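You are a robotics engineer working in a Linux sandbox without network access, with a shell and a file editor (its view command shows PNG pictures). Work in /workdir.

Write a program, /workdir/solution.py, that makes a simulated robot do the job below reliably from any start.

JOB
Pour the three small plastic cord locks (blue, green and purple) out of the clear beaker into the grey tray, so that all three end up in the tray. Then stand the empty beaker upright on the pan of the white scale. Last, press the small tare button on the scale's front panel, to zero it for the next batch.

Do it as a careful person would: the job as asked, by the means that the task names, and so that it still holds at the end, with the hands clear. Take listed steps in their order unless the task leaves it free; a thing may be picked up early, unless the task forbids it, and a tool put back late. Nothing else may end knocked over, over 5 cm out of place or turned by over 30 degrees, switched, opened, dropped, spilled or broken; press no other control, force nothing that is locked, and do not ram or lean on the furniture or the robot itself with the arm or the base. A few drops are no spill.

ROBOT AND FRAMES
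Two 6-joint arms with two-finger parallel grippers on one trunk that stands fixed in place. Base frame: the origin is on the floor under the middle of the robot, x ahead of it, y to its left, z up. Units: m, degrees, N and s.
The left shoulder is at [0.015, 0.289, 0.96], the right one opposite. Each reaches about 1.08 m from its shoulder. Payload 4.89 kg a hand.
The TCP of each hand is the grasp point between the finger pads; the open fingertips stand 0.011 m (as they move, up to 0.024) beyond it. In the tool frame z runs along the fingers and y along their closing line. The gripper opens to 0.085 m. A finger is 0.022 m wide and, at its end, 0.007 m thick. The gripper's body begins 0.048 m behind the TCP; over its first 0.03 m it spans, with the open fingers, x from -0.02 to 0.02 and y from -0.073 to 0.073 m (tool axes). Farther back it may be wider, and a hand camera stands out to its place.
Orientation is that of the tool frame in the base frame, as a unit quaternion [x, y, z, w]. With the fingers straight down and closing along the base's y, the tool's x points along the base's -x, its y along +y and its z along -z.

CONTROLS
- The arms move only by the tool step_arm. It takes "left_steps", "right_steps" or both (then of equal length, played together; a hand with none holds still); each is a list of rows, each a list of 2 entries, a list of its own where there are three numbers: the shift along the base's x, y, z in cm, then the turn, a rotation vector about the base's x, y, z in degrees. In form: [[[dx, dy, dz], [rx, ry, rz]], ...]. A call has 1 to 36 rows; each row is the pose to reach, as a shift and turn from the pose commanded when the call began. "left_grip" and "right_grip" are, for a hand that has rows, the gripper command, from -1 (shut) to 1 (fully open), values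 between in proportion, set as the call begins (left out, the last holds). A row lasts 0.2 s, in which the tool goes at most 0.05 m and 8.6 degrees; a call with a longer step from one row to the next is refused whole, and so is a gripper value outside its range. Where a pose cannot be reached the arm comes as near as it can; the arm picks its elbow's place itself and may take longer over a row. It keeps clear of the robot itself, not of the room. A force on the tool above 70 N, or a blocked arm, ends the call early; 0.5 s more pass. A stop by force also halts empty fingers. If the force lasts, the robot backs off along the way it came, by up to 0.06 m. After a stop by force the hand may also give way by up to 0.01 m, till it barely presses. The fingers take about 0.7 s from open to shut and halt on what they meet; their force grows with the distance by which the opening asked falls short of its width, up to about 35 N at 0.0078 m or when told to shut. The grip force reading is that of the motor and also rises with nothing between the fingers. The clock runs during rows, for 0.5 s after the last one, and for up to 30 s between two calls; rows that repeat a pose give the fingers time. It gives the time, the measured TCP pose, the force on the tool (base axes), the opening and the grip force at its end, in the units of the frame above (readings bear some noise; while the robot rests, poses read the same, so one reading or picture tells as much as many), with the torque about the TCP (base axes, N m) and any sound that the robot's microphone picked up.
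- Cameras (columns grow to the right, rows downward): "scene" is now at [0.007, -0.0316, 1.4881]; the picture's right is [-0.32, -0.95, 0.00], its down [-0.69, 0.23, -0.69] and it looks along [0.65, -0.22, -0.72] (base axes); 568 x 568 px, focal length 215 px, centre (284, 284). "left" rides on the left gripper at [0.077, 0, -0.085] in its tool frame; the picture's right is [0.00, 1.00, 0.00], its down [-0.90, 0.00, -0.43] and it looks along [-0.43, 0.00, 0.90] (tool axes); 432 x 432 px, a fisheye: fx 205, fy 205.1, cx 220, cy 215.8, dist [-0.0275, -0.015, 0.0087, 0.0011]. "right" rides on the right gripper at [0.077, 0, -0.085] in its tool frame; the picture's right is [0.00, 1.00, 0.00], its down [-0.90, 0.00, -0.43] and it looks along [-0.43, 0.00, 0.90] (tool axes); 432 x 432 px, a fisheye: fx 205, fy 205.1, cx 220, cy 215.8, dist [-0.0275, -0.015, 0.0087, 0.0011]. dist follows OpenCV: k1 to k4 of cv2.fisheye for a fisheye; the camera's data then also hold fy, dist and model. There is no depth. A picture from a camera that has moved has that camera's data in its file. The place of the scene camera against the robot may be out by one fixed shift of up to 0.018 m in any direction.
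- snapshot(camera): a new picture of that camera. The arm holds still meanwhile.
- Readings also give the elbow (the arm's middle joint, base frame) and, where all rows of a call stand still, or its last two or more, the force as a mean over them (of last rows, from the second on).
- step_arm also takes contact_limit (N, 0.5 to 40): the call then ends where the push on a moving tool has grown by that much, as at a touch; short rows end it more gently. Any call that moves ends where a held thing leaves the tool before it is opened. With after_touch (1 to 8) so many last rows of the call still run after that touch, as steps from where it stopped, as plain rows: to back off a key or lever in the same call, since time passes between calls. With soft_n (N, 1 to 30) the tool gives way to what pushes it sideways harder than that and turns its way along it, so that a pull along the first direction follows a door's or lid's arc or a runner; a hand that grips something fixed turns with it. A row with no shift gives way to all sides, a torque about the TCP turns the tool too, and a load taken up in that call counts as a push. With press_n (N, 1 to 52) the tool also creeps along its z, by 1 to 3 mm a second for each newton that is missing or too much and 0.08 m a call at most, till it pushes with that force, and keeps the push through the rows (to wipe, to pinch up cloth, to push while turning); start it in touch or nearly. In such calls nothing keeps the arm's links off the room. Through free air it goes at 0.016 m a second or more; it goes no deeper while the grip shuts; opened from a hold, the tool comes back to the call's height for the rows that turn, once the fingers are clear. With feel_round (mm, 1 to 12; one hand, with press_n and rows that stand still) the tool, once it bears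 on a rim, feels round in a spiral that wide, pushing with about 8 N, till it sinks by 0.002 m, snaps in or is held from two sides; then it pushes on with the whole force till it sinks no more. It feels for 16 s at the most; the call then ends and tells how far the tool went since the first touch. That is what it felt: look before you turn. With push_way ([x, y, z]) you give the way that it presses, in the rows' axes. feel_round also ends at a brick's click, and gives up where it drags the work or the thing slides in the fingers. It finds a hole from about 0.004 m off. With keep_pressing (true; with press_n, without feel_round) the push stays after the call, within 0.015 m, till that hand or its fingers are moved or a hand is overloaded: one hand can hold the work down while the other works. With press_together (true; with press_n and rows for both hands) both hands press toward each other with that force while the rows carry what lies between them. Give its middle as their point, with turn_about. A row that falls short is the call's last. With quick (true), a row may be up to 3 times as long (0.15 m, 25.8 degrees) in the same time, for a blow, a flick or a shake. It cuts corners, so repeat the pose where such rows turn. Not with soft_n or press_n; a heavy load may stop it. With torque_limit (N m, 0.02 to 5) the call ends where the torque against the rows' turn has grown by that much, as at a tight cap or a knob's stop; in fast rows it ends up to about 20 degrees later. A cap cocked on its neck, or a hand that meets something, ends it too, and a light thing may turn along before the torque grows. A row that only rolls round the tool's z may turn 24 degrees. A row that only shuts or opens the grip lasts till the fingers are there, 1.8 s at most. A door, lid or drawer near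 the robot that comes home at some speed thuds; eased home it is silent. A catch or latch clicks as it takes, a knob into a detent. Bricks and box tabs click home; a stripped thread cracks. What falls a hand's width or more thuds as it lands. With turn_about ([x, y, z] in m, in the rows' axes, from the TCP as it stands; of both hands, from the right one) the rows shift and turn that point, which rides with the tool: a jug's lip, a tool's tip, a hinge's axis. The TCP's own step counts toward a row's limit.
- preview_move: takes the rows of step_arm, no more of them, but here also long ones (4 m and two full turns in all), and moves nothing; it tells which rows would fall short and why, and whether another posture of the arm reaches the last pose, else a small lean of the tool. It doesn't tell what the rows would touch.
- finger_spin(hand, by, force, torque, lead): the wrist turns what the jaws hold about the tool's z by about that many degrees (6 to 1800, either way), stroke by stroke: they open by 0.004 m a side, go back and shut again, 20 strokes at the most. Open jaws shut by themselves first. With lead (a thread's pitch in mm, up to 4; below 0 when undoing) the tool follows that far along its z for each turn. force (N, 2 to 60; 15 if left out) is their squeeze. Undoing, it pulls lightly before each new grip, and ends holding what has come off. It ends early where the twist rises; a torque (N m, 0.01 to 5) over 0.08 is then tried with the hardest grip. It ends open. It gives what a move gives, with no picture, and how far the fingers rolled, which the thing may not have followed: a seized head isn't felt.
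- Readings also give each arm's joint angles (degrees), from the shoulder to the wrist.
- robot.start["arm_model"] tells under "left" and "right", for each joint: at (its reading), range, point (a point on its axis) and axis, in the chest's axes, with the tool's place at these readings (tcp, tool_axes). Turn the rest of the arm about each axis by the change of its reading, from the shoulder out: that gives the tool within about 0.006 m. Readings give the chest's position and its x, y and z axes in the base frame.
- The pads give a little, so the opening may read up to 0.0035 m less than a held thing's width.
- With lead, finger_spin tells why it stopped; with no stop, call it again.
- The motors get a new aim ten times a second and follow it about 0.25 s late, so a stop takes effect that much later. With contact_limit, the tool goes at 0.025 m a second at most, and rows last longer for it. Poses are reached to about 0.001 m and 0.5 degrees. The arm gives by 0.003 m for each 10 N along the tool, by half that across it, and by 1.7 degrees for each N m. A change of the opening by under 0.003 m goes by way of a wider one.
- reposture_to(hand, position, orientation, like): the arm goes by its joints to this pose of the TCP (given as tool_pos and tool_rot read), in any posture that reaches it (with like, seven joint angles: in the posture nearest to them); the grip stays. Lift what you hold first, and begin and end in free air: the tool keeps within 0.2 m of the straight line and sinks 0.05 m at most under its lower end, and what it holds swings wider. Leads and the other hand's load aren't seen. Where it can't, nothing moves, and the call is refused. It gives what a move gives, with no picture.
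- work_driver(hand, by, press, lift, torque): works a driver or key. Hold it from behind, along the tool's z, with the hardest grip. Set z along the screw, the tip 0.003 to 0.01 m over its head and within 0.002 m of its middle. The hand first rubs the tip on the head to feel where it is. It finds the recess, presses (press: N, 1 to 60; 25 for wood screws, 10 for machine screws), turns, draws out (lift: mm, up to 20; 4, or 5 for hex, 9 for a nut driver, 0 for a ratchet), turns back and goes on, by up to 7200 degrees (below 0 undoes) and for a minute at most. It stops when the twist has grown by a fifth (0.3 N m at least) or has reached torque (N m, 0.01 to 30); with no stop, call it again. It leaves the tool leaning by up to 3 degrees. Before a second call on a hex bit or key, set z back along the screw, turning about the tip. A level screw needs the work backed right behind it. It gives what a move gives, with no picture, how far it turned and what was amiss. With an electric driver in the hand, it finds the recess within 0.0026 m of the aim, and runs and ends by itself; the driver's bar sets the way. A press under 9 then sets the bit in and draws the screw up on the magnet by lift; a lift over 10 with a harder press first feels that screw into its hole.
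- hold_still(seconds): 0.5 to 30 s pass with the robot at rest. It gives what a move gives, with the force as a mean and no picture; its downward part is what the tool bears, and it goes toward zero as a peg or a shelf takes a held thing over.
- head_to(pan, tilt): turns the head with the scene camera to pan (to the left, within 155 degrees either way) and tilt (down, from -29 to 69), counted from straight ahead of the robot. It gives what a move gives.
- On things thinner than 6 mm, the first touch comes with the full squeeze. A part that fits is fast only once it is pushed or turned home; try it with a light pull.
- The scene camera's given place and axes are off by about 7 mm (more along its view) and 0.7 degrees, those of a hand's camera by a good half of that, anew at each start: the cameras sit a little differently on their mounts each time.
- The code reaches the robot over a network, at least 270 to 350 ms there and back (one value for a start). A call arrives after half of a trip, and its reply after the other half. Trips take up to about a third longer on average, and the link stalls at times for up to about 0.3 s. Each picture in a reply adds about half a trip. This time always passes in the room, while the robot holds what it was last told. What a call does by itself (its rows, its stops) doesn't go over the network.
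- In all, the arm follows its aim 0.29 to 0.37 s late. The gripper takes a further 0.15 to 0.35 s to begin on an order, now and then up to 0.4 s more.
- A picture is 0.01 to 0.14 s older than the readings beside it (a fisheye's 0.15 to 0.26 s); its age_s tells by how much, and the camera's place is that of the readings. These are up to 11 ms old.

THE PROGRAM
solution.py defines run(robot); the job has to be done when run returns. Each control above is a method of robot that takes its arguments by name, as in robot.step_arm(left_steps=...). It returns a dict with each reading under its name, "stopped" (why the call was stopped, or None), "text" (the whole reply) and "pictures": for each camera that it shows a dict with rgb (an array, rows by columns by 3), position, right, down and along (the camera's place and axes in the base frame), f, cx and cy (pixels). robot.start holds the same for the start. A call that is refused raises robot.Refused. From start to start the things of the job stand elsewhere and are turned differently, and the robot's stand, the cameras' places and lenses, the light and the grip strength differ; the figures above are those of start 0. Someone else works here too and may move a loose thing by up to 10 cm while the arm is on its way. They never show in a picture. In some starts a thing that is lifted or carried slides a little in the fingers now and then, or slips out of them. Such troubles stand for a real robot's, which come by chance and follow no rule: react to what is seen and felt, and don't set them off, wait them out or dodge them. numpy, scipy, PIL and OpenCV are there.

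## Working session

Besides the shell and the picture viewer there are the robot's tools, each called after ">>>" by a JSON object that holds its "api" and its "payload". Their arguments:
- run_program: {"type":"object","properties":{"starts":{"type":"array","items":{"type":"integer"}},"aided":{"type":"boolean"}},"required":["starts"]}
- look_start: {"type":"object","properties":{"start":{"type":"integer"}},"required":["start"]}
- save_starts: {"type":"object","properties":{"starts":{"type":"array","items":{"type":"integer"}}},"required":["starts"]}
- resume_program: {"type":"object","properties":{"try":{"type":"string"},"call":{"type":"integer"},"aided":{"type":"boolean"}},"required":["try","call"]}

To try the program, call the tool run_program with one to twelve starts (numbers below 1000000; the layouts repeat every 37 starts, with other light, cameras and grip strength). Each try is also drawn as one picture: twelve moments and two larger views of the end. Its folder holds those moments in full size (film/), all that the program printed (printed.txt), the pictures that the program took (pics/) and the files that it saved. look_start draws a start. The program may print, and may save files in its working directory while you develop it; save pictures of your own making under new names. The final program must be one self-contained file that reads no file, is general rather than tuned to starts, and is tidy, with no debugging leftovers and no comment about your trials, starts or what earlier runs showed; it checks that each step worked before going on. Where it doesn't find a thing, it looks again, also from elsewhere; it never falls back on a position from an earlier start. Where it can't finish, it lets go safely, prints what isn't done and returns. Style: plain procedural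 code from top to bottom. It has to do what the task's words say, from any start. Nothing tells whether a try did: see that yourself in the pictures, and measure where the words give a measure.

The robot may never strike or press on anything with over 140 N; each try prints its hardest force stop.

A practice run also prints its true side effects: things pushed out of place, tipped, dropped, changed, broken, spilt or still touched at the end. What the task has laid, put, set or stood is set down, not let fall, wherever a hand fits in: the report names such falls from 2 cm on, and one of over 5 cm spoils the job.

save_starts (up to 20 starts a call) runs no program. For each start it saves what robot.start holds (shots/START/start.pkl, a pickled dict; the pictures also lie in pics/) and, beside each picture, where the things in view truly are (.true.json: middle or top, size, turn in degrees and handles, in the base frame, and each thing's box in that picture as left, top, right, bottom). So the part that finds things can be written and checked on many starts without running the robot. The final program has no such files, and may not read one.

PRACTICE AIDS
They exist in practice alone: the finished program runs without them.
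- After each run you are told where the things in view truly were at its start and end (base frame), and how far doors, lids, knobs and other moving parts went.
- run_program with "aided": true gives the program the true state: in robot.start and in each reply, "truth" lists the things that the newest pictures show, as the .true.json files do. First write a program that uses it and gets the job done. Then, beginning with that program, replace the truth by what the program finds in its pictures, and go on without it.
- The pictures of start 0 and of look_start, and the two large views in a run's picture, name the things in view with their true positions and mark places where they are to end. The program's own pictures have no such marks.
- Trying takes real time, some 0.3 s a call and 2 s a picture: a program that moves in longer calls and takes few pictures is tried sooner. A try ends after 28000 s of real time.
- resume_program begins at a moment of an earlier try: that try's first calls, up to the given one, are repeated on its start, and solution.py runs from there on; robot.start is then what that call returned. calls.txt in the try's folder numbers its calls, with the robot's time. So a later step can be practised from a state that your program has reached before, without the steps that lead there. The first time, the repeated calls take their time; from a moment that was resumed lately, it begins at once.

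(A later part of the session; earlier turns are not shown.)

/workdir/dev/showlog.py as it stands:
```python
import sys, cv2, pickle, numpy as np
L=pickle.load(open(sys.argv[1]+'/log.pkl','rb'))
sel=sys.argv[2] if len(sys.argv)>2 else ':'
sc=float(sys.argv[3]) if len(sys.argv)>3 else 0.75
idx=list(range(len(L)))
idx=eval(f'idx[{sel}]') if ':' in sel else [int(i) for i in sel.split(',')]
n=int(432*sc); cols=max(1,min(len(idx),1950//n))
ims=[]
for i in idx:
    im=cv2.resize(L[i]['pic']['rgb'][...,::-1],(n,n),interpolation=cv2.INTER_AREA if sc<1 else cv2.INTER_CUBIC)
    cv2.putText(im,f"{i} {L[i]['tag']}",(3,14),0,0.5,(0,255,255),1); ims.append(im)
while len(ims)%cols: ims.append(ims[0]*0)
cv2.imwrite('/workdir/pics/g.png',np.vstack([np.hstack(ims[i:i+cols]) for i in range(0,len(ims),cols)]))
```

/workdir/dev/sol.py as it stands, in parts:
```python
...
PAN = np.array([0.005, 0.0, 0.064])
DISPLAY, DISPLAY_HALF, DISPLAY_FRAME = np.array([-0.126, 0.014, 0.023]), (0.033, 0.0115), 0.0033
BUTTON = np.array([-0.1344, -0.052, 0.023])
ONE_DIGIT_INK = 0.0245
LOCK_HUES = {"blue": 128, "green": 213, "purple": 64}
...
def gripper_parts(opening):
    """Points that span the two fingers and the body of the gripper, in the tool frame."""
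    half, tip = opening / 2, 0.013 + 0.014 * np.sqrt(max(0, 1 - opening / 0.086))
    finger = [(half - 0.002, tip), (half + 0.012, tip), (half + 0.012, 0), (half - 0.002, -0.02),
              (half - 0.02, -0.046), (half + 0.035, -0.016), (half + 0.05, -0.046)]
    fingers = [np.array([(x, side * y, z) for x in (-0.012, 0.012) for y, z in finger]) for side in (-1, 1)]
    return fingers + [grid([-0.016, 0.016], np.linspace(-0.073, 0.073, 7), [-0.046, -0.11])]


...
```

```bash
    turn_wrist(bot, 180, CAMERA_ABOVE, OVERVIEWS)
    for point, azimuth, pitch in OVERVIEWS:
        picture = look(bot, point, tool_frame(azimuth, pitch), grip=1)
        sureness, shift = camera_error(picture)
        if sureness > 0.65:
            bot.camera_shift = shift
            break
    view = look(bot)
    for name in [name for name in THINGS if not find(bot, view, name)]:
        search_bench(bot, name)


def grasp_azimuth(bot):
    """The direction from which the open hand comes at the beaker with room to spare."""
    grasp = point_of(bot.places["beaker"]) + UP * GRASP_HEIGHT
    hand = np.vstack(gripper_parts(0.085))
    room = {}
    for azimuth in (12, 0, 24, -12, 36, -24, 48):
        swept = grasp + tool_frame(azimuth, GRASP_PITCH).apply(hand) - np.outer([0, 0.02, 0.04, 0.07], heading(azimuth))[:, None]
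        room[azimuth] = min(gap_to(swept, bot.places["tray"], TRAY_SIZE).min(), gap_to(swept, bot.places["scale"], SCALE_SIZE).min(), 0.012)
    return max(room, key=room.get)


def grasp_beaker(bot):
    """Close in on the beaker from the side, looking on the way, and shut the fingers on it."""
    def from_above(place):
        azimuth = grasp_azimuth(bot)
        return point_of(place) - heading(azimuth) * 0.09 + UP * 0.13, tool_frame(azimuth, 35)

    rise(bot, 0.12)
    settle_on(bot, "beaker", from_above)
    azimuth, expected = grasp_azimuth(bot), bot.places["beaker"]
    turn = tool_frame(azimuth, GRASP_PITCH)
    view = look(bot, point_of(expected) - heading(azimuth) * 0.07 + UP * (GRASP_HEIGHT + 0.02), turn, stride=0.025)
    if not find(bot, view, "beaker") or np.linalg.norm(bot.places["beaker"] - expected) > 0.012:
        return False
    grasp = point_of(bot.places["beaker"]) + UP * GRASP_HEIGHT
    follow(bot, [(grasp - heading(azimuth) * 0.05 + UP * 0.012, turn), (grasp, turn)], stride=0.02)
    set_fingers(bot, -1)
    if not 0.06 < bot.now["right_finger_gap"] < 0.075:
        let_go(bot)
        return False
    bot.hold = np.array([GRASP_HEIGHT, 0, -GRASP_PITCH])
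    return True


def let_go(bot):
    """Open the fingers and draw them back from the beaker."""
    set_fingers(bot, 1)
    point, turn = pose(bot)
    along = turn.apply(UP) * [1, 1, 0]
    move(bot, point - 0.09 * along / np.linalg.norm(along) + UP * 0.02, stride=0.02)


def set_down(bot, spot, azimuth):
    """Lower the beaker upright onto the spot until it is felt to bear, and let go. Tells whether it met anything."""
    turn = tool_frame(azimuth, np.clip(-bot.hold[2], 5, 35))
    over = spot - held_frames(bot.hold[None], np.zeros(3), turn)[0][0] * [1, 1, 0]
    follow(bot, [(np.append(over[:2], max(pose(bot)[0][2], spot[2] + 0.1)), turn), (over + UP * 0.1, turn)])
    height = np.inf
    while height - pose(bot)[0][2] > 0.003:
        height = pose(bot)[0][2]
        if not move(bot, over + UP * 0.018, turn, stride=0.004, touch=3):
            rise(bot, CARRY_HEIGHT + 0.02)
            return False
    let_go(bot)
    return True


def pick_up(bot):
    """Lift the beaker; if it has slid in the fingers, put it back and take it anew."""
    for tries_left in range(4, -1, -1):
        if not grasp_beaker(bot):
            continue
        spot, azimuth = point_of(bot.places["beaker"]), grasp_azimuth(bot)
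        follow(bot, [(spot + UP * 0.11, pose(bot)[1]), (spot + UP * CARRY_HEIGHT, tool_frame(azimuth, 22))], stride=0.02)
        bot.hold = measure_hold([look(bot), look(bot, spot + UP * CARRY_HEIGHT, tool_frame(azimuth - 6, 30))])
        if not tries_left or (abs(bot.hold[0] - GRASP_HEIGHT) < 0.011 and abs(bot.hold[2] + GRASP_PITCH) < 15):
            return
        if not set_down(bot, spot, azimuth):
            return
    raise Stuck("the fingers get no hold of the beaker")


def pour_pose(bot, pitch, roll, clearance):
    """The pose with the beaker rolled over the tray's middle and its lowest point this high over the bench."""
    tray = point_of(bot.places["tray"])
    turn = tool_frame(arm_azimuth(tray), pitch, 180 + roll)
    feet, axes = held_frames(bot.hold[None], np.zeros(3), turn)
    foot, axis = feet[0], axes[0][:, 2]
    sag = axis * axis[2] - UP
    sag *= BEAKER_RADIUS / max(np.linalg.norm(sag), 1e-6)
    mouth = foot + axis * BEAKER_HEIGHT
    point = tray - mouth - sag * min(1, np.arccos(axis[2]) / (np.pi / 2)) - axis * 0.03
    point[2] = BENCH + max(clearance - (mouth + sag)[2], 0.06 - (foot + sag)[2], 0.08 - turn.apply(CAMERA)[2])
    return point, turn


def tray_viewpoint(place, back=0.13, left=0.13, height=0.15, pitch=48, roll=45):
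    azimuth = arm_azimuth(point_of(place))
    point = point_of(place) - heading(azimuth) * back + heading(azimuth + 90) * left + UP * height
    return point, tool_frame(azimuth, pitch, 180 + roll)


def count_locks(bot):
    """The colours seen in the tray, looking in from one side after another."""
    colours = set()
    for side in ((0.06, 0.07, 0.16, 45, 90), (0.13, 0.13, 0.15, 48, 45), (0.12, -0.03, 0.16, 48, 0), (0.0, 0.16, 0.17, 45, 75)):
        view = look(bot, *tray_viewpoint(bot.places["tray"], *side))
        find(bot, view, "tray")
        colours |= locks_in_tray(view, bot.places["tray"])
        if len(colours) == len(LOCK_HUES):
            break
    return colours


def pour(bot):
    """Tip the beaker low over the tray until all three cord locks are seen in it."""
    for _ in range(3):
        for _ in range(3):
            settle_on(bot, "tray", tray_viewpoint)
            follow(bot, [pour_pose(bot, 40, roll, 0.06) for roll in (60, 75, 90)])
            if not has_moved(bot, look(bot), "tray"):
                break
            rise(bot, CARRY_HEIGHT)
        tipping = [(40, 110, 0.055), (40, 125, 0.045), (40, 145, 0.04), (40, 165, 0.04), (28, 165, 0.045)]
        follow(bot, [pour_pose(bot, *stage) for stage in tipping], swing=3)
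        follow(bot, [pour_pose(bot, 40, roll, 0.07) for roll in range(165, 100, -15)])
        missing = set(LOCK_HUES) - count_locks(bot)
        if not missing:
            return
    raise Stuck("not seen in the tray: the " + " and the ".join(sorted(missing)) + " cord lock")


def scale_viewpoint(place, back=0.29, height=0.17, pitch=35):
    pan = point_of(place, PAN * [1, 1, 0])
    return pan - heading(arm_azimuth(pan)) * back + UP * height, tool_frame(arm_azimuth(pan), pitch)


def stand_on_scale(bot):
    """Stand the beaker on the pan and see that it stays upright there."""
    for _ in range(3):
        settle_on(bot, "scale", scale_viewpoint)
        scale = bot.places["scale"]
        views = [look(bot, *scale_viewpoint(scale, 0.19, 0.17, 15)), look(bot, *scale_viewpoint(scale, 0.11, 0.17, 30))]
        bot.hold = measure_hold(views)
        pan = point_of(scale, PAN)
        if not has_moved(bot, views[0], "scale") and set_down(bot, pan - heading(arm_azimuth(pan)) * 0.02, arm_azimuth(pan)):
            break
    else:
        raise Stuck("the pan is not where the scale was seen")
    for viewpoint in ((0.13, 0.17, 28), (0.22, 0.2, 35), (0.29, 0.2, 35)):
        if stands_on_pan(look(bot, *scale_viewpoint(scale, *viewpoint)), scale):
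            return
    raise Stuck("the beaker is not seen standing on the pan")


def read_panel(bot):
    """Place the scale exactly by its display; tells whether that shows a single digit."""
    for _ in range(3):
        scale = bot.places["scale"]
        view = look(bot, point_of(scale, BUTTON + [0, 0.02, 0.09]), tool_frame(scale[2], 60, 0), grip=-1)
        score, scale = fit_panel(view, scale)
        if score > 0.45:
            bot.places["scale"] = scale
            return ink_width(view, scale) < ONE_DIGIT_INK
        search_bench(bot, "scale")
    raise Stuck("the scale's display is not seen")


def press_button(bot):
    """Bring the shut fingers down between tray and scale, and push the button till it is felt to stop."""
    scale = bot.places["scale"]
    ahead, button = heading(scale[2]), point_of(scale, BUTTON - UP * 0.0015)
    backs = np.arange(0, 0.06, 0.001)
    blocked = gap_to(point_of(scale, BUTTON + grid(-backs, [-0.01, 0.01], [0])), bot.places["tray"], TRAY_SIZE).reshape(2, -1).min(0) == 0
    room = backs[blocked.argmax()] if blocked.any() else backs[-1]
    turn = tool_frame(scale[2], np.interp(room, [0.042, 0.058], [82, 68]), 0)
    ready = button - turn.apply(FINGER_EDGE) - ahead * np.clip((room - 0.026) / 2, 0.004, 0.012)
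    move(bot, ready + UP * 0.04, turn)
    if not move(bot, ready, turn, stride=0.005, touch=4):
        move(bot, ready + ahead * 0.022, turn, stride=0.002, touch=5)
    follow(bot, [(ready, turn), (ready + UP * 0.05, turn)], stride=0.015)


def tare(bot):
    """Press the tare button until the display has gone to zero."""
    move(bot, [0.62, -0.15, 1.1], tool_frame(15, 35))
    turn_wrist(bot, 0, CAMERA_BELOW, [([0.62, -0.15, 1.1], 10, 65), ([0.58, -0.1, 1.12], 10, 70), ([0.6, -0.2, 1.08], 5, 60)])
    view = look(bot)
    for name in [name for name in ("tray", "scale") if not find(bot, view, name)]:
        search_bench(bot, name)
    if read_panel(bot):
        raise Stuck("the scale shows no weight")
    for _ in range(3):
        press_button(bot)
        if read_panel(bot):
            return
    raise Stuck("the display does not go to zero")


def with_beaker(bot, step):
    """Do a step with the beaker in hand, picking it up again if it slips out."""
    for _ in range(3):
        try:
            if bot.hold is None:
                pick_up(bot)
            return step(bot)
        except Slipped:
            set_fingers(bot, 1)
            search_bench(bot, "beaker")
    raise Stuck("the beaker keeps slipping out of the fingers")


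def withdraw(bot):
    """Put down what is still held and take the hand up and back from the bench."""
    if bot.hold is not None:
        rise(bot, CARRY_HEIGHT)
        move(bot, pose(bot)[0], tool_frame(grasp_azimuth(bot), 25))
        set_down(bot, point_of(bot.places["beaker"]), grasp_azimuth(bot))
    rise(bot, CARRY_HEIGHT)
    move(bot, [0.55, -0.18, 1.1], stride=0.04)


def run(robot):
    bot = SimpleNamespace(robot=robot, now=robot.start, camera_shift=np.zeros(3), roll=0, hold=None, places={})
    to_do = ["pouring the cord locks into the tray", "standing the beaker on the scale", "taring the scale"]
    try:
        get_ready(bot)
        with_beaker(bot, pour)
        to_do.pop(0)
        with_beaker(bot, stand_on_scale)
        to_do.pop(0)
        tare(bot)
        print("Done: the cord locks are in the tray, the beaker stands on the scale and the scale reads zero.")
    except (Stuck, robot.Refused) as trouble:
        print(f"Not done: {', '.join(to_do)}. Reason: {trouble}.")
    try:
        withdraw(bot)
    except (Stuck, Slipped, robot.Refused) as trouble:
        print(f"The hand could not be taken back: {trouble}.")
E
cat > shim.py <<'E'


# ---- development shim ----
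import pickle as _pk, sys as _sys, time as _time
_LOG = []; _OUT = open('notes.txt', 'w', buffering=1); _T = {}; _B = {}
def _say(*a): print(*a, file=_OUT)
def _r(x, n=3): return np.round(x, n).tolist()
class _Proxy:
    def __init__(s, r): s._r = r; s.Refused = r.Refused; s.start = r.start
    def __getattr__(s, n):
        f = getattr(s._r, n)
        def g(**k):
            who = [x for x in _stack() if x not in ('look', 'move', 'follow', 'g', 'run', '_run', 'with_beaker', 'w')]
            try: r = f(**k)
            except s.Refused as e: _say('REFUSED', n, who, e); print('REFUSED', n, e); raise
            if n == 'snapshot':
                b = _B['bot']
                _LOG.append(dict(tag=who[0] if who[0] != 'settle_on' else 'settle:' + who[1], pic=r['pictures']['right'], truth=r.get('truth'), shift=b.camera_shift, hold=b.hold, places=dict(b.places),
                                 state={k: v for k, v in b.now.items() if k not in ('pictures', 'truth')}))
                _say('pic', len(_LOG) - 1, _LOG[-1]['tag'])
                for t in r.get('truth') or []:
                    n_ = t['name']; c = np.array(t.get('centre', t.get('top', [0, 0, 0])))
                    if n_ in ('beaker', 'sample tray', 'parts scale pan'):
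                        if n_ in _T and np.linalg.norm(c - _T[n_][0]) > 0.004 and (n_ != 'beaker' or (b.hold is None and not _T[n_][2])):
                            m = ('MOVED', n_, 'pic', len(_LOG) - 1, _LOG[-1]['tag'], _r(c - _T[n_][0]), t['yaw'] - _T[n_][1]['yaw']); _say(*m); print(*m)
                        _T[n_] = (c, t, b.hold is not None)
                        if n_ == 'beaker' and b.hold is not None: p, R = pose(b); _say('    in hand', _r(R.inv().apply(c - p)), 'tilt', t['tilt'])
            else:
                _say('  t%.1f' % r['t'], who[0], r['right_tool_pos'], _r(r['right_joint angles'], 0), 'gap', r['right_finger_gap'], r['right_contact_force'], r.get('heard') or '', (r['stopped'] or '')[:90],
                     [l[:150] for l in r['text'].split('\n') if not l.startswith(('left', 'right', 'chest', 'head', 't:', 'stopped', 'heard'))] or '')
            return r
        return g
def _stack():
    f = _sys._getframe(1); out = []
    while f: out.append(f.f_code.co_name); f = f.f_back
    return out
def _wrap(name, show):
    f = globals()[name]
    def w(*a, **k):
        r = f(*a, **k); _say('   ', name, show(r, *a)); return r
    globals()[name] = w
def _err(name, place):
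    key = {'beaker': 'beaker', 'tray': 'sample tray', 'scale': 'parts scale pan'}[name]
    if key not in _T: return ''
    p = point_of(place, PAN) if name == 'scale' else place
    return 'err %s' % _r((p[:2] - _T[key][0][:2]) * 1e3, 1)
_wrap('fit', lambda r, v, n, *a: f'{n} {r[0]:.2f} {_r(r[1])} {_err(n, r[1])}')
_wrap('fit_panel', lambda r, *a: f'{r[0]:.2f} {_r(r[1])} {_err("scale", r[1])}')
_wrap('camera_error', lambda r, *a: f'{r[0]:.2f} {_r(r[1], 4)}')
for _n in ('measure_hold', 'ink_width'): _wrap(_n, lambda r, *a: _r(r, 4))
for _n in ('locks_in_tray', 'stands_on_pan', 'has_moved', 'set_down'): _wrap(_n, lambda r, *a: r)
_ready = get_ready
def get_ready(bot): _B['bot'] = bot; _ready(bot)
_run = run
def run(robot):
    try: _run(_Proxy(robot))
    finally:
        _pk.dump(_LOG, open('log.pkl', 'wb')); print('pics', len(_LOG), 'cpu %.0f' % _time.process_time())
E
cat > mk.sh <<'E'
#!/bin/sh
cat /workdir/dev/sol.py /workdir/dev/shim.py > /workdir/solution.py
E
chmod +x mk.sh; ./mk.sh
cat > off.py <<'E'
import sys,time,pickle,glob; sys.path.insert(0,'/workdir/dev')
from sol import *; from data import logs
C=pickle.load(open('/workdir/dev/calib.pkl','rb'))
def V(l,hold='log'):
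    sh=l['shift'] if 'shift' in l else C[l['run']]+[0,0.0011,0]
    return make_view(SimpleNamespace(now=l['state'],camera_shift=sh,hold=l.get('hold') if isinstance(hold,str) else hold),l['pic'])
def truth(l):
    T=l['T']; p=np.array(T['parts scale pan']['top'][:2]+[T['parts scale pan']['yaw']+90]); p[:2]-=heading(p[2])[:2]*PAN[0]
    return dict(tray=np.array(T['sample tray']['centre'][:2]+[T['sample tray']['yaw']]),scale=p,beaker=np.array(T['beaker']['centre'][:2]+[0]))
def sheet(ims,cols,sc=1,out='/workdir/pics/g.png'):
    ims=list(ims)
    while len(ims)%cols: ims.append(ims[0]*0)
    cv2.imwrite(out,cv2.resize(np.vstack([np.hstack(ims[i:i+cols]) for i in range(0,len(ims),cols)]),None,fx=sc,fy=sc,interpolation=cv2.INTER_AREA))
E
cat > t18.py <<'E'
from off import *
ims=[]
for r in list(C)[::3]:
    D={l['tag']:l for l in logs('runs/'+r)}; o=r
    v=V(D['far']); t=truth(D['far'])
    for n in THINGS:
        s,x=fit(v,n); o+=f' {n} {s:.2f} {np.round((x-t[n])[:2]*1e3)}'
    o+=str(np.round(measure_hold([V(D['held'])]),3))+str(np.round(measure_hold([V(D['nearpan']),V(D['overpan'])]),3))
    o+=str(len(locks_in_tray(V(D['normal']),t['tray'])))+str(stands_on_pan(V(D['off']),t['scale']))
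    for k in('panel','after'):
        v=V(D[k]); s,x=fit_panel(v,t['scale']+[0.008,-0.01,2]); o+=f' {s:.2f} {np.round((point_of(x,BUTTON)-point_of(t["scale"],BUTTON))[:2]*1e3,1)} {x[2]:.1f} {ink_width(v,x):.4f}'
    print(o)
    if len(ims)<6:
      for k,h in(('far',None),('back',np.array([0.042,0,-12])),('panel',None)):
        v=V(D[k],h); im=D[k]['pic']['rgb'][...,::-1].copy(); im[...,2]=np.where(v['bare']>0,im[...,2],np.minimum(255,im[...,2].astype(int)+70)); ims.append(im)
sheet(ims,3)
E
python t18.py
```

```text
006_start0 beaker 0.85 [-1.  1.] tray 0.62 [0. 2.] scale 0.54 [-1.  5.][  0.042   0.    -10.   ][  0.044   0.    -10.   ]3True 0.87 [2.  1.2] 8.4 0.0270 0.87 [1.3 0.4] 8.4 0.0185
006_start23 beaker 0.84 [-4. -2.] tray 0.65 [ 0. -1.] scale 0.50 [-0.  2.][ 4.4e-02  4.0e-03 -1.4e+01][ 0.044 -0.004 -4.   ]3True 0.83 [0.1 0.9] 9.0 0.0270 0.81 [0.7 0.4] 9.6 0.0190
007_start10 beaker 0.86 [ 1. -3.] tray 0.65 [ 1. -1.] scale 0.54 [ 4. -4.][ 4.4e-02  4.0e-03 -1.2e+01][ 0.045  0.    -8.   ]3True 0.88 [1.  1.6] 8.6 0.0265 0.87 [1.3 2.1] 8.6 0.0190
007_start13 beaker 0.86 [ 2. -1.] tray 0.64 [ 4. -1.] scale 0.50 [ 9. -1.][ 0.042  0.    -8.   ][ 0.056  0.    -6.   ]3True 0.79 [-2.   0.9] 8.9 0.0265 0.77 [-2.9  0.6] 8.5 0.0185
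007_start4 beaker 0.84 [ 0. -2.] tray 0.68 [2. 0.] scale 0.55 [ 3. -0.][  0.042   0.    -10.   ][  0.045   0.    -10.   ]3True 0.91 [1.4 1.9] 9.0 0.0270 0.91 [1.4 2.1] 8.8 0.0185
007_start8 beaker 0.83 [ 2. -0.] tray 0.60 [ 3. -3.] scale 0.50 [7. 2.][  0.042   0.    -10.   ][  0.047   0.    -10.   ]3True 0.55 [-0.4  2.4] 9.5 0.0260 0.77 [-1.6  1.9] 8.5 0.0190
```

View /workdir/pics/g.png

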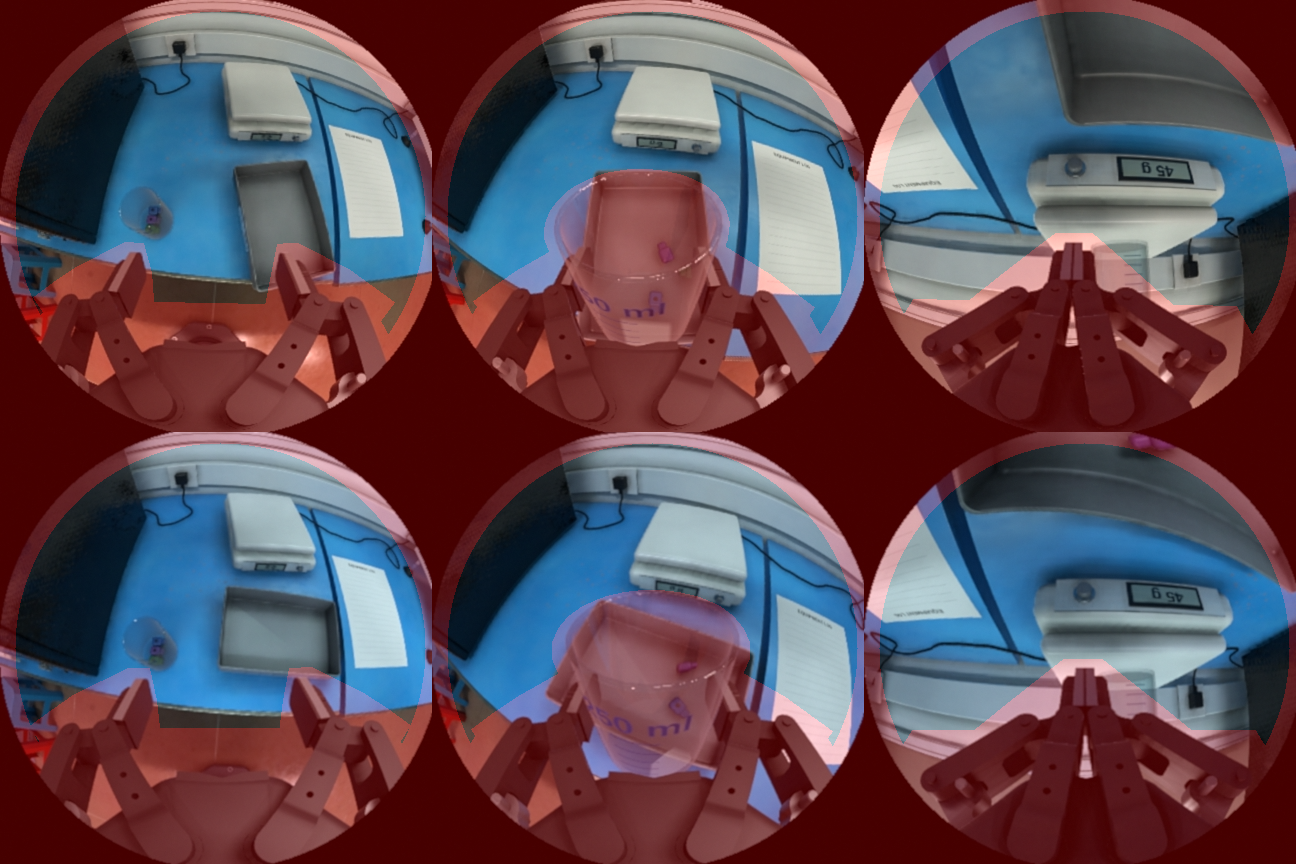

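```bash
cd /workdir/dev && python - <<'E'
s=open('sol.py').read()
s=s.replace('''    finger = [(half - 0.002, tip), (half + 0.012, tip), (half + 0.012, 0), (half - 0.002, -0.02),
              (half - 0.02, -0.046), (half + 0.035, -0.016), (half + 0.05, -0.046)]''','''    finger = [(half - 0.001, tip), (half + 0.009, tip), (half - 0.001, -0.02), (half + 0.024, -0.018),
              (half - 0.01, -0.052), (0.074, -0.046)]''').replace("np.linspace(-0.073, 0.073, 7), [-0.046, -0.11])]","np.linspace(-0.074, 0.074, 7), [-0.052, -0.11])]")
s=s.replace("[-0.126, 0.014, 0.023]","[-0.1255, 0.0155, 0.023]").replace("ONE_DIGIT_INK = 0.0245","ONE_DIGIT_INK = 0.023")
open('sol.py','w').write(s)
E
./mk.sh; python t18.py | cut -c1-260
```

```text
006_start0 beaker 0.85 [-1.  1.] tray 0.64 [0. 2.] scale 0.53 [-1.  5.][  0.042   0.    -10.   ][  0.044   0.    -10.   ]3True 0.87 [ 2.1 -0.6] 8.8 0.0270 0.87 [ 1.1 -1.3] 8.5 0.0185
006_start23 beaker 0.85 [-4. -2.] tray 0.67 [ 0. -1.] scale 0.49 [-0.  2.][ 4.4e-02  4.0e-03 -1.4e+01][ 4.4e-02  4.0e-03 -1.4e+01]3True 0.83 [-0.  -0.6] 9.1 0.0270 0.81 [ 0.4 -1.1] 9.6 0.0190
007_start10 beaker 0.86 [ 1. -3.] tray 0.68 [ 1. -1.] scale 0.54 [ 3. -5.][ 4.4e-02  4.0e-03 -1.2e+01][ 0.045  0.    -8.   ]3True 0.88 [0.9 0.2] 8.8 0.0265 0.87 [1.1 0.7] 8.8 0.0190
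007_start13 beaker 0.86 [ 2. -1.] tray 0.65 [ 4. -1.] scale 0.50 [ 9. -1.][ 4.5e-02  4.0e-03 -1.4e+01][ 0.056  0.    -6.   ]3True 0.79 [-2.3 -0.6] 8.9 0.0265 0.77 [-3.1 -0.8] 8.5 0.0185
007_start4 beaker 0.84 [ 0. -2.] tray 0.69 [2. 0.] scale 0.54 [ 2. -0.][  0.042   0.    -10.   ][  0.045   0.    -10.   ]3True 0.91 [1.  0.4] 8.9 0.0270 0.91 [1.4 0.4] 9.0 0.0185
007_start8 beaker 0.83 [ 2. -0.] tray 0.60 [ 3. -2.] scale 0.49 [5. 1.][  0.042   0.    -10.   ][  0.047   0.    -16.   ]3True 0.56 [-0.8  0.9] 9.4 0.0260 0.77 [-1.9  0.4] 8.5 0.0190
```

>>> {"api": "run_program", "payload": {"starts": [16,17,8], "aided": true}}

```text
start 16: the program ran to its end; ended at 106 s after 51 calls; force stops 0; side effects: none; picture: runs/008_start16/film.png
truly, at the start (base frame, m): beaker middle [0.63, 0.149, 0.845], turned -90.0 degrees; sample tray middle [0.672, -0.093, 0.822], turned 39.0 degrees; cord lock middle [0.612, 0.15, 0.809], turned -92.0 degrees; cord lock middle [0.63, 0.15, 0.809], turned -90.0 degrees; cord lock middle [0.648, 0.15, 0.809], turned -88.0 degrees; parts scale pan top [0.959, -0.052, 0.864], turned -82.0 degrees; computer power button middle [0.558, 0.318, 0.923], slid to -0.0 (shut 0.0, open 0.003)
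truly, at the end (base frame, m): beaker middle [0.935, -0.054, 0.909], turned -87.0 degrees; sample tray middle [0.672, -0.093, 0.822], turned 39.0 degrees; cord lock middle [0.576, -0.114, 0.809], turned 113.0 degrees; cord lock middle [0.63, -0.136, 0.809], turned 160.0 degrees; cord lock middle [0.668, -0.1, 0.809], turned 59.0 degrees; parts scale pan top [0.96, -0.052, 0.864], turned -82.0 degrees; computer power button middle [0.558, 0.318, 0.923], slid to -0.0 (shut 0.0, open 0.003); log sheet middle [0.78, -0.35, 0.8]
truly, parts that move: computer power button slides from 0 (shut) to 3 (open) mm: -0 at the start, -0 to -0 on the way, -0 at the end; parts scale tare button slides from 0 (shut) to 3 (open) mm: -0 at the start, -0 to 1.9 on the way, -0 at the end; computer bench fourth door turns from 0 (shut) to 100 (open) degrees: 0 at the start, 0 to 0 on the way, 0 at the end
Done: the cord locks are in the tray, the beaker stands on the scale and the scale reads zero.
pics 17 cpu 6

start 17: the program ran to its end; ended at 102 s after 51 calls; force stops 0; side effects: none; picture: runs/008_start17/film.png
truly, at the start (base frame, m): beaker middle [0.63, 0.099, 0.845], turned -90.0 degrees; sample tray middle [0.659, -0.144, 0.822], turned 84.0 degrees; cord lock middle [0.612, 0.1, 0.809], turned -92.0 degrees; cord lock middle [0.63, 0.1, 0.809], turned -90.0 degrees; parts scale pan top [0.959, -0.102, 0.864], turned -82.0 degrees; computer power button middle [0.558, 0.268, 0.923], slid to -0.0 (shut 0.0, open 0.003)
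truly, at the end (base frame, m): beaker middle [0.939, -0.106, 0.909], turned -96.0 degrees; sample tray middle [0.659, -0.144, 0.822], turned 84.0 degrees; cord lock middle [0.648, -0.187, 0.809], turned 122.0 degrees; cord lock middle [0.625, -0.156, 0.809], turned 149.0 degrees; cord lock middle [0.67, -0.156, 0.812], turned -7.0 degrees; parts scale pan top [0.959, -0.102, 0.864], turned -82.0 degrees; computer power button middle [0.558, 0.268, 0.923], slid to -0.0 (shut 0.0, open 0.003); log sheet middle [0.78, -0.4, 0.8]; pull tester up button middle [0.614, 0.597, 0.954], slid to -0.0 (shut 0.0, open 0.003); pull tester stop button middle [0.594, 0.597, 0.923], slid to -0.0 (shut 0.0, open 0.003)
truly, parts that move: computer power button slides from 0 (shut) to 3 (open) mm: -0 at the start, -0 to -0 on the way, -0 at the end; pull tester up button slides from 0 (shut) to 3 (open) mm: -0 at the start, -0 to -0 on the way, -0 at the end; pull tester stop button slides from 0 (shut) to 3 (open) mm: -0 at the start, -0 to -0 on the way, -0 at the end; parts scale tare button slides from 0 (shut) to 3 (open) mm: -0 at the start, -0 to 2.4 on the way, -0 at the end; computer bench fourth door turns from 0 (shut) to 100 (open) degrees: 0 at the start, 0 to 0 on the way, 0 at the end
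Done: the cord locks are in the tray, the beaker stands on the scale and the scale reads zero.
pics 17 cpu 5

start 8: the program ran to its end; ended at 109 s after 56 calls; force stops 0; side effects: none; picture: runs/008_start8/film.png
truly, at the start (base frame, m): beaker middle [0.58, 0.149, 0.845], turned -90.0 degrees; sample tray middle [0.629, -0.109, 0.822], turned -2.0 degrees; cord lock middle [0.562, 0.15, 0.809], turned -92.0 degrees; cord lock middle [0.58, 0.15, 0.809], turned -90.0 degrees; cord lock middle [0.598, 0.15, 0.809], turned -88.0 degrees; parts scale pan top [0.909, -0.052, 0.864], turned -82.0 degrees; computer power button middle [0.508, 0.318, 0.923], slid to -0.0 (shut 0.0, open 0.003); computer middle [0.738, 0.36, 1.012], turned -90.0 degrees
truly, at the end (base frame, m): beaker middle [0.893, -0.054, 0.909], turned -92.0 degrees; sample tray middle [0.629, -0.109, 0.822], turned -2.0 degrees; cord lock middle [0.578, -0.154, 0.809], turned -70.0 degrees; cord lock middle [0.593, -0.139, 0.818], turned -118.0 degrees; cord lock middle [0.612, -0.125, 0.812], turned 136.0 degrees; parts scale pan top [0.909, -0.052, 0.864], turned -82.0 degrees; computer power button middle [0.508, 0.318, 0.923], slid to -0.0 (shut 0.0, open 0.003); log sheet middle [0.73, -0.35, 0.8]; pull tester up button middle [0.564, 0.648, 0.954], slid to -0.0 (shut 0.0, open 0.003); computer middle [0.738, 0.36, 1.012], turned -90.0 degrees
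truly, parts that move: computer power button slides from 0 (shut) to 3 (open) mm: -0 at the start, -0 to -0 on the way, -0 at the end; pull tester up button slides from 0 (shut) to 3 (open) mm: -0 at the start, -0 to -0 on the way, -0 at the end; parts scale tare button slides from 0 (shut) to 3 (open) mm: -0 at the start, -0 to 2.4 on the way, -0 at the end; computer bench fourth door turns from 0 (shut) to 100 (open) degrees: 0 at the start, 0 to 0 on the way, 0 at the end
Done: the cord locks are in the tray, the beaker stands on the scale and the scale reads zero.
pics 19 cpu 6
```

```bash
cd /workdir && cut -c1-170 runs/008_start8/notes.txt; python dev/showlog.py runs/008_start8 : 0.75
```

```text
  t2.5 get_ready [0.4438, -0.1678, 1.2161] [16.0, -6.0, 0.0, 85.0, 79.0, 90.0, 16.0] gap 0.0854 [0.8, -0.3, -1.2]   
  t7.6 turn_wrist [0.5202, -0.02, 1.0802] [36.0, 23.0, 0.0, 72.0, -50.0, -109.0, 24.0] gap 0.0854 [-0.5, -0.2, 0.4]   
  t8.8 get_ready [0.5193, -0.0202, 1.0802] [36.0, 23.0, 0.0, 71.0, -50.0, -110.0, 25.0] gap 0.0854 [-0.3, 0.7, 0.5]   
pic 0 get_ready
    camera_error 1.48 [-0.0001, -0.0036, 0.0]
pic 1 get_ready
    fit beaker 0.78 [0.58, 0.148, 0.0] err [0.0, -1.0]
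    fit tray 0.72 [0.632, -0.109, -1.25] err [3.0, 0.0]
    fit scale 0.48 [0.909, -0.049, 9.0] err [4.9, 3.8]
  t13.7 settle_on [0.492, 0.1294, 0.9306] [51.0, 36.0, 0.0, 77.0, -18.0, -121.0, 25.0] gap 0.0854 [-0.2, 0.2, 0.1]   
pic 2 settle:grasp_beaker
    fit beaker 0.73 [0.581, 0.151, 0.0] err [1.0, 1.5]
  t16.1 grasp_beaker [0.513, 0.136, 0.8608] [52.0, 41.0, 0.0, 92.0, 28.0, -129.0, 10.0] gap 0.0854 [0.1, 0.3, 0.0]   
pic 3 grasp_beaker
    fit beaker 0.70 [0.581, 0.149, 0.0] err [0.5, 0.0]
  t18.5 grasp_beaker [0.5809, 0.1485, 0.8418] [48.0, 47.0, 0.0, 85.0, 27.0, -125.0, 8.0] gap 0.0854 [-0.3, 0.4, -0.3]   
  t21.0 set_fingers [0.5807, 0.1485, 0.8418] [48.0, 47.0, 0.0, 85.0, 27.0, -125.0, 8.0] gap 0.0678 [0.6, 1.0, -0.2]   
  t23.4 pick_up [0.5797, 0.1485, 0.9506] [47.0, 40.0, 0.0, 74.0, -2.0, -123.0, 15.0] gap 0.0678 [0.7, 0.5, -0.6]   
pic 4 pick_up
    in hand [0.003, 0.001, -0.001] tilt 10
  t25.3 pick_up [0.5813, 0.1494, 0.9494] [48.0, 45.0, 0.0, 61.0, -22.0, -125.0, 24.0] gap 0.0678 [-0.7, -0.6, 0.2]   
pic 5 pick_up
    in hand [0.003, 0.0, -0.001] tilt 18
    measure_hold [0.0435, 0.004, -14.0]
  t28.5 settle_on [0.4693, -0.0242, 0.9509] [36.0, 18.0, 0.0, 97.0, -24.0, -102.0, 59.0] gap 0.0678 [0.0, -0.4, -1.3]   
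pic 6 settle:pour
    in hand [0.003, -0.001, -0.001] tilt 52
    fit tray 0.59 [0.631, -0.108, -2.5] err [2.0, 1.0]
  t32.6 pour [0.6182, -0.0283, 0.9021] [26.0, 30.0, 0.0, 90.0, -10.0, -96.0, 95.0] gap 0.0678 [0.3, 0.2, 0.5]   
pic 7 pour
    in hand [0.003, 0.0, -0.002] tilt 83
    fit tray 0.32 [0.75, -0.054, 99.375] err [121.0, 55.0]
    has_moved True
  t34.7 rise [0.6187, -0.0285, 0.9507] [26.0, 27.0, 0.0, 86.0, -17.0, -96.0, 96.0] gap 0.0678 [-0.1, 0.0, -0.5]   
  t37.1 settle_on [0.4681, -0.0208, 0.9502] [36.0, 18.0, 0.0, 97.0, -24.0, -103.0, 59.0] gap 0.0678 [0.9, -0.1, 0.2]   
pic 8 settle:pour
    in hand [0.003, 0.0, -0.001] tilt 52
    fit tray 0.61 [0.63, -0.108, -1.875] err [1.0, 1.0]
  t40.9 pour [0.6177, -0.0295, 0.9026] [26.0, 30.0, 0.0, 90.0, -11.0, -97.0, 95.0] gap 0.0678 [0.2, 0.2, -0.1]   
pic 9 pour
    in hand [0.003, 0.0, -0.001] tilt 83
    fit tray 0.26 [0.662, -0.095, 10.0] err [33.0, 14.0]
    has_moved False
  t48.7 pour [0.6485, -0.0912, 0.9059] [18.0, 25.0, 0.0, 102.0, 9.0, -90.0, 165.0] gap 0.0669 [0.4, 0.2, -1.0]   
  t52.5 pour [0.6309, -0.0356, 0.9096] [25.0, 30.0, 0.0, 88.0, -12.0, -96.0, 110.0] gap 0.0669 [-0.3, 0.8, -0.2]   
  t54.3 count_locks [0.552, -0.0594, 0.9589] [26.0, 20.0, 0.0, 94.0, -22.0, -96.0, 96.0] gap 0.0669 [-0.3, 0.4, 0.1]   
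pic 10 count_locks
    in hand [0.003, 0.0, -0.002] tilt 81
    fit tray 0.53 [0.628, -0.108, 177.5] err [-1.0, 1.0]
    locks_in_tray {'purple', 'green', 'blue'}
  t58.5 settle_on [0.6349, -0.1257, 0.9706] [15.0, 19.0, 0.0, 97.0, -9.0, -90.0, -0.0] gap 0.0669 [1.1, -0.4, -0.3]   
pic 11 settle:stand_on_scale
    in hand [0.003, 0.001, -0.001] tilt 23
    fit scale 0.19 [0.968, -0.042, 9.0] err [63.9, 10.8]
    fit scale 0.19 [0.968, -0.042, 9.0] err [63.9, 10.8]
  t62.4 search_bench [0.5212, -0.02, 1.0809] [36.0, 23.0, 0.0, 71.0, -50.0, -109.0, 24.0] gap 0.0669 [-0.4, -0.1, -0.2]   
pic 12 search_bench
    in hand [0.003, 0.0, -0.001] tilt 38
    fit scale 0.48 [0.91, -0.049, 9.0] err [5.9, 3.8]
  t65.9 stand_on_scale [0.7315, -0.0992, 0.9683] [15.0, 27.0, 0.0, 96.0, 18.0, -89.0, -0.0] gap 0.0669 [-0.3, -0.2, 0.7]   
pic 13 stand_on_scale
    in hand [0.003, 0.001, -0.0] tilt 3
  t68.0 stand_on_scale [0.8085, -0.0787, 0.9706] [15.0, 40.0, 0.0, 66.0, -14.0, -89.0, -0.0] gap 0.0663 [0.4, 0.3, -0.9]   
pic 14 stand_on_scale
    in hand [-0.002, 0.0, -0.003] tilt 14
    measure_hold [0.045, 0.0, -8.0]
    fit scale 0.01 [0.859, -0.19, 39.5] err [-46.1, -134.8]
    has_moved False
  t71.4 set_down [0.8959, -0.0538, 0.9644] [15.0, 48.0, 0.0, 65.0, 15.0, -89.0, 0.0] gap 0.0663 [-0.1, 0.0, -0.1]   
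  t75.0 set_down [0.8958, -0.0527, 0.9195] [15.0, 50.0, 0.0, 67.0, 19.0, -89.0, 0.0] gap 0.0663 [0.1, 0.4, 0.8]  stopped in row 14 (right hand): the force on the tool cha
  t76.4 set_down [0.8953, -0.0528, 0.9195] [15.0, 50.0, 0.0, 67.0, 19.0, -89.0, 0.0] gap 0.0663 [0.9, 0.7, 1.6]  stopped in row 3 (right hand): the force on the tool chan
  t78.0 set_fingers [0.8954, -0.0527, 0.9194] [15.0, 50.0, 0.0, 67.0, 19.0, -89.0, 0.0] gap 0.0851 [-0.4, 0.1, 0.4]   
  t80.0 let_go [0.8093, -0.0773, 0.9399] [15.0, 38.0, 0.0, 86.0, 26.0, -89.0, 0.0] gap 0.0851 [0.2, 0.9, 0.1]   
    set_down True
  t81.5 stand_on_scale [0.7883, -0.0831, 0.9695] [15.0, 37.0, 0.0, 72.0, -9.0, -89.0, -0.0] gap 0.0851 [-0.3, -1.0, 0.5]   
pic 15 stand_on_scale
    stands_on_pan True
  t84.7 tare [0.6211, -0.1514, 1.1011] [12.0, 10.0, 0.0, 88.0, -27.0, -88.0, -2.0] gap 0.0851 [0.1, -0.1, 0.7]   
  t89.4 turn_wrist [0.6202, -0.15, 1.1003] [14.0, 5.0, 0.0, 100.0, 130.0, 92.0, 4.0] gap 0.0851 [-0.4, -0.4, 0.5]   
pic 16 tare
    fit tray 0.79 [0.628, -0.109, -2.5] err [-1.0, 0.0]
    fit scale 0.54 [0.903, -0.052, 8.0] err [-1.0, 0.7]
  t92.9 read_panel [0.7719, -0.102, 0.9117] [15.0, 36.0, 0.0, 91.0, 156.0, 94.0, 6.0] gap 0.0 [0.1, -0.2, -0.6]   
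pic 17 read_panel
    fit_panel 0.81 [0.901, -0.051, 8.375] err [-2.9, 1.3]
    ink_width 0.0265
  t95.3 press_button [0.758, -0.1258, 0.8861] [13.0, 38.0, 0.0, 79.0, 126.0, 90.0, 5.0] gap 0.0 [0.1, -0.1, -0.2]   
  t98.0 press_button [0.7569, -0.1247, 0.8427] [13.0, 42.0, 0.0, 80.0, 130.0, 91.0, 4.0] gap 0.0 [-0.3, 0.2, 0.1]   
  t100.5 press_button [0.7667, -0.1235, 0.8427] [13.0, 43.0, 0.0, 78.0, 129.0, 91.0, 5.0] gap 0.0 [-1.8, 0.7, 0.1] click stopped in row 8 (right hand): the force on the t
  t102.5 press_button [0.7563, -0.1259, 0.894] [13.0, 38.0, 0.0, 79.0, 125.0, 91.0, 5.0] gap 0.0 [0.3, 0.7, 0.9]   
  t104.3 read_panel [0.7723, -0.1031, 0.9127] [15.0, 36.0, 0.0, 91.0, 157.0, 93.0, 6.0] gap 0.0 [-1.2, -0.1, -0.2]   
pic 18 read_panel
    fit_panel 0.74 [0.902, -0.051, 8.375] err [-2.4, 1.3]
    ink_width 0.0185
  t106.2 rise [0.7736, -0.1033, 0.9497] [15.0, 33.0, 0.0, 89.0, 152.0, 93.0, 6.0] gap 0.0 [0.5, 0.4, -0.1]   
  t108.8 withdraw [0.5475, -0.1795, 1.0995] [13.0, -7.0, 0.0, 115.0, 139.0, 92.0, 4.0] gap 0.0 [-0.5, 0.4, 0.5]   
```

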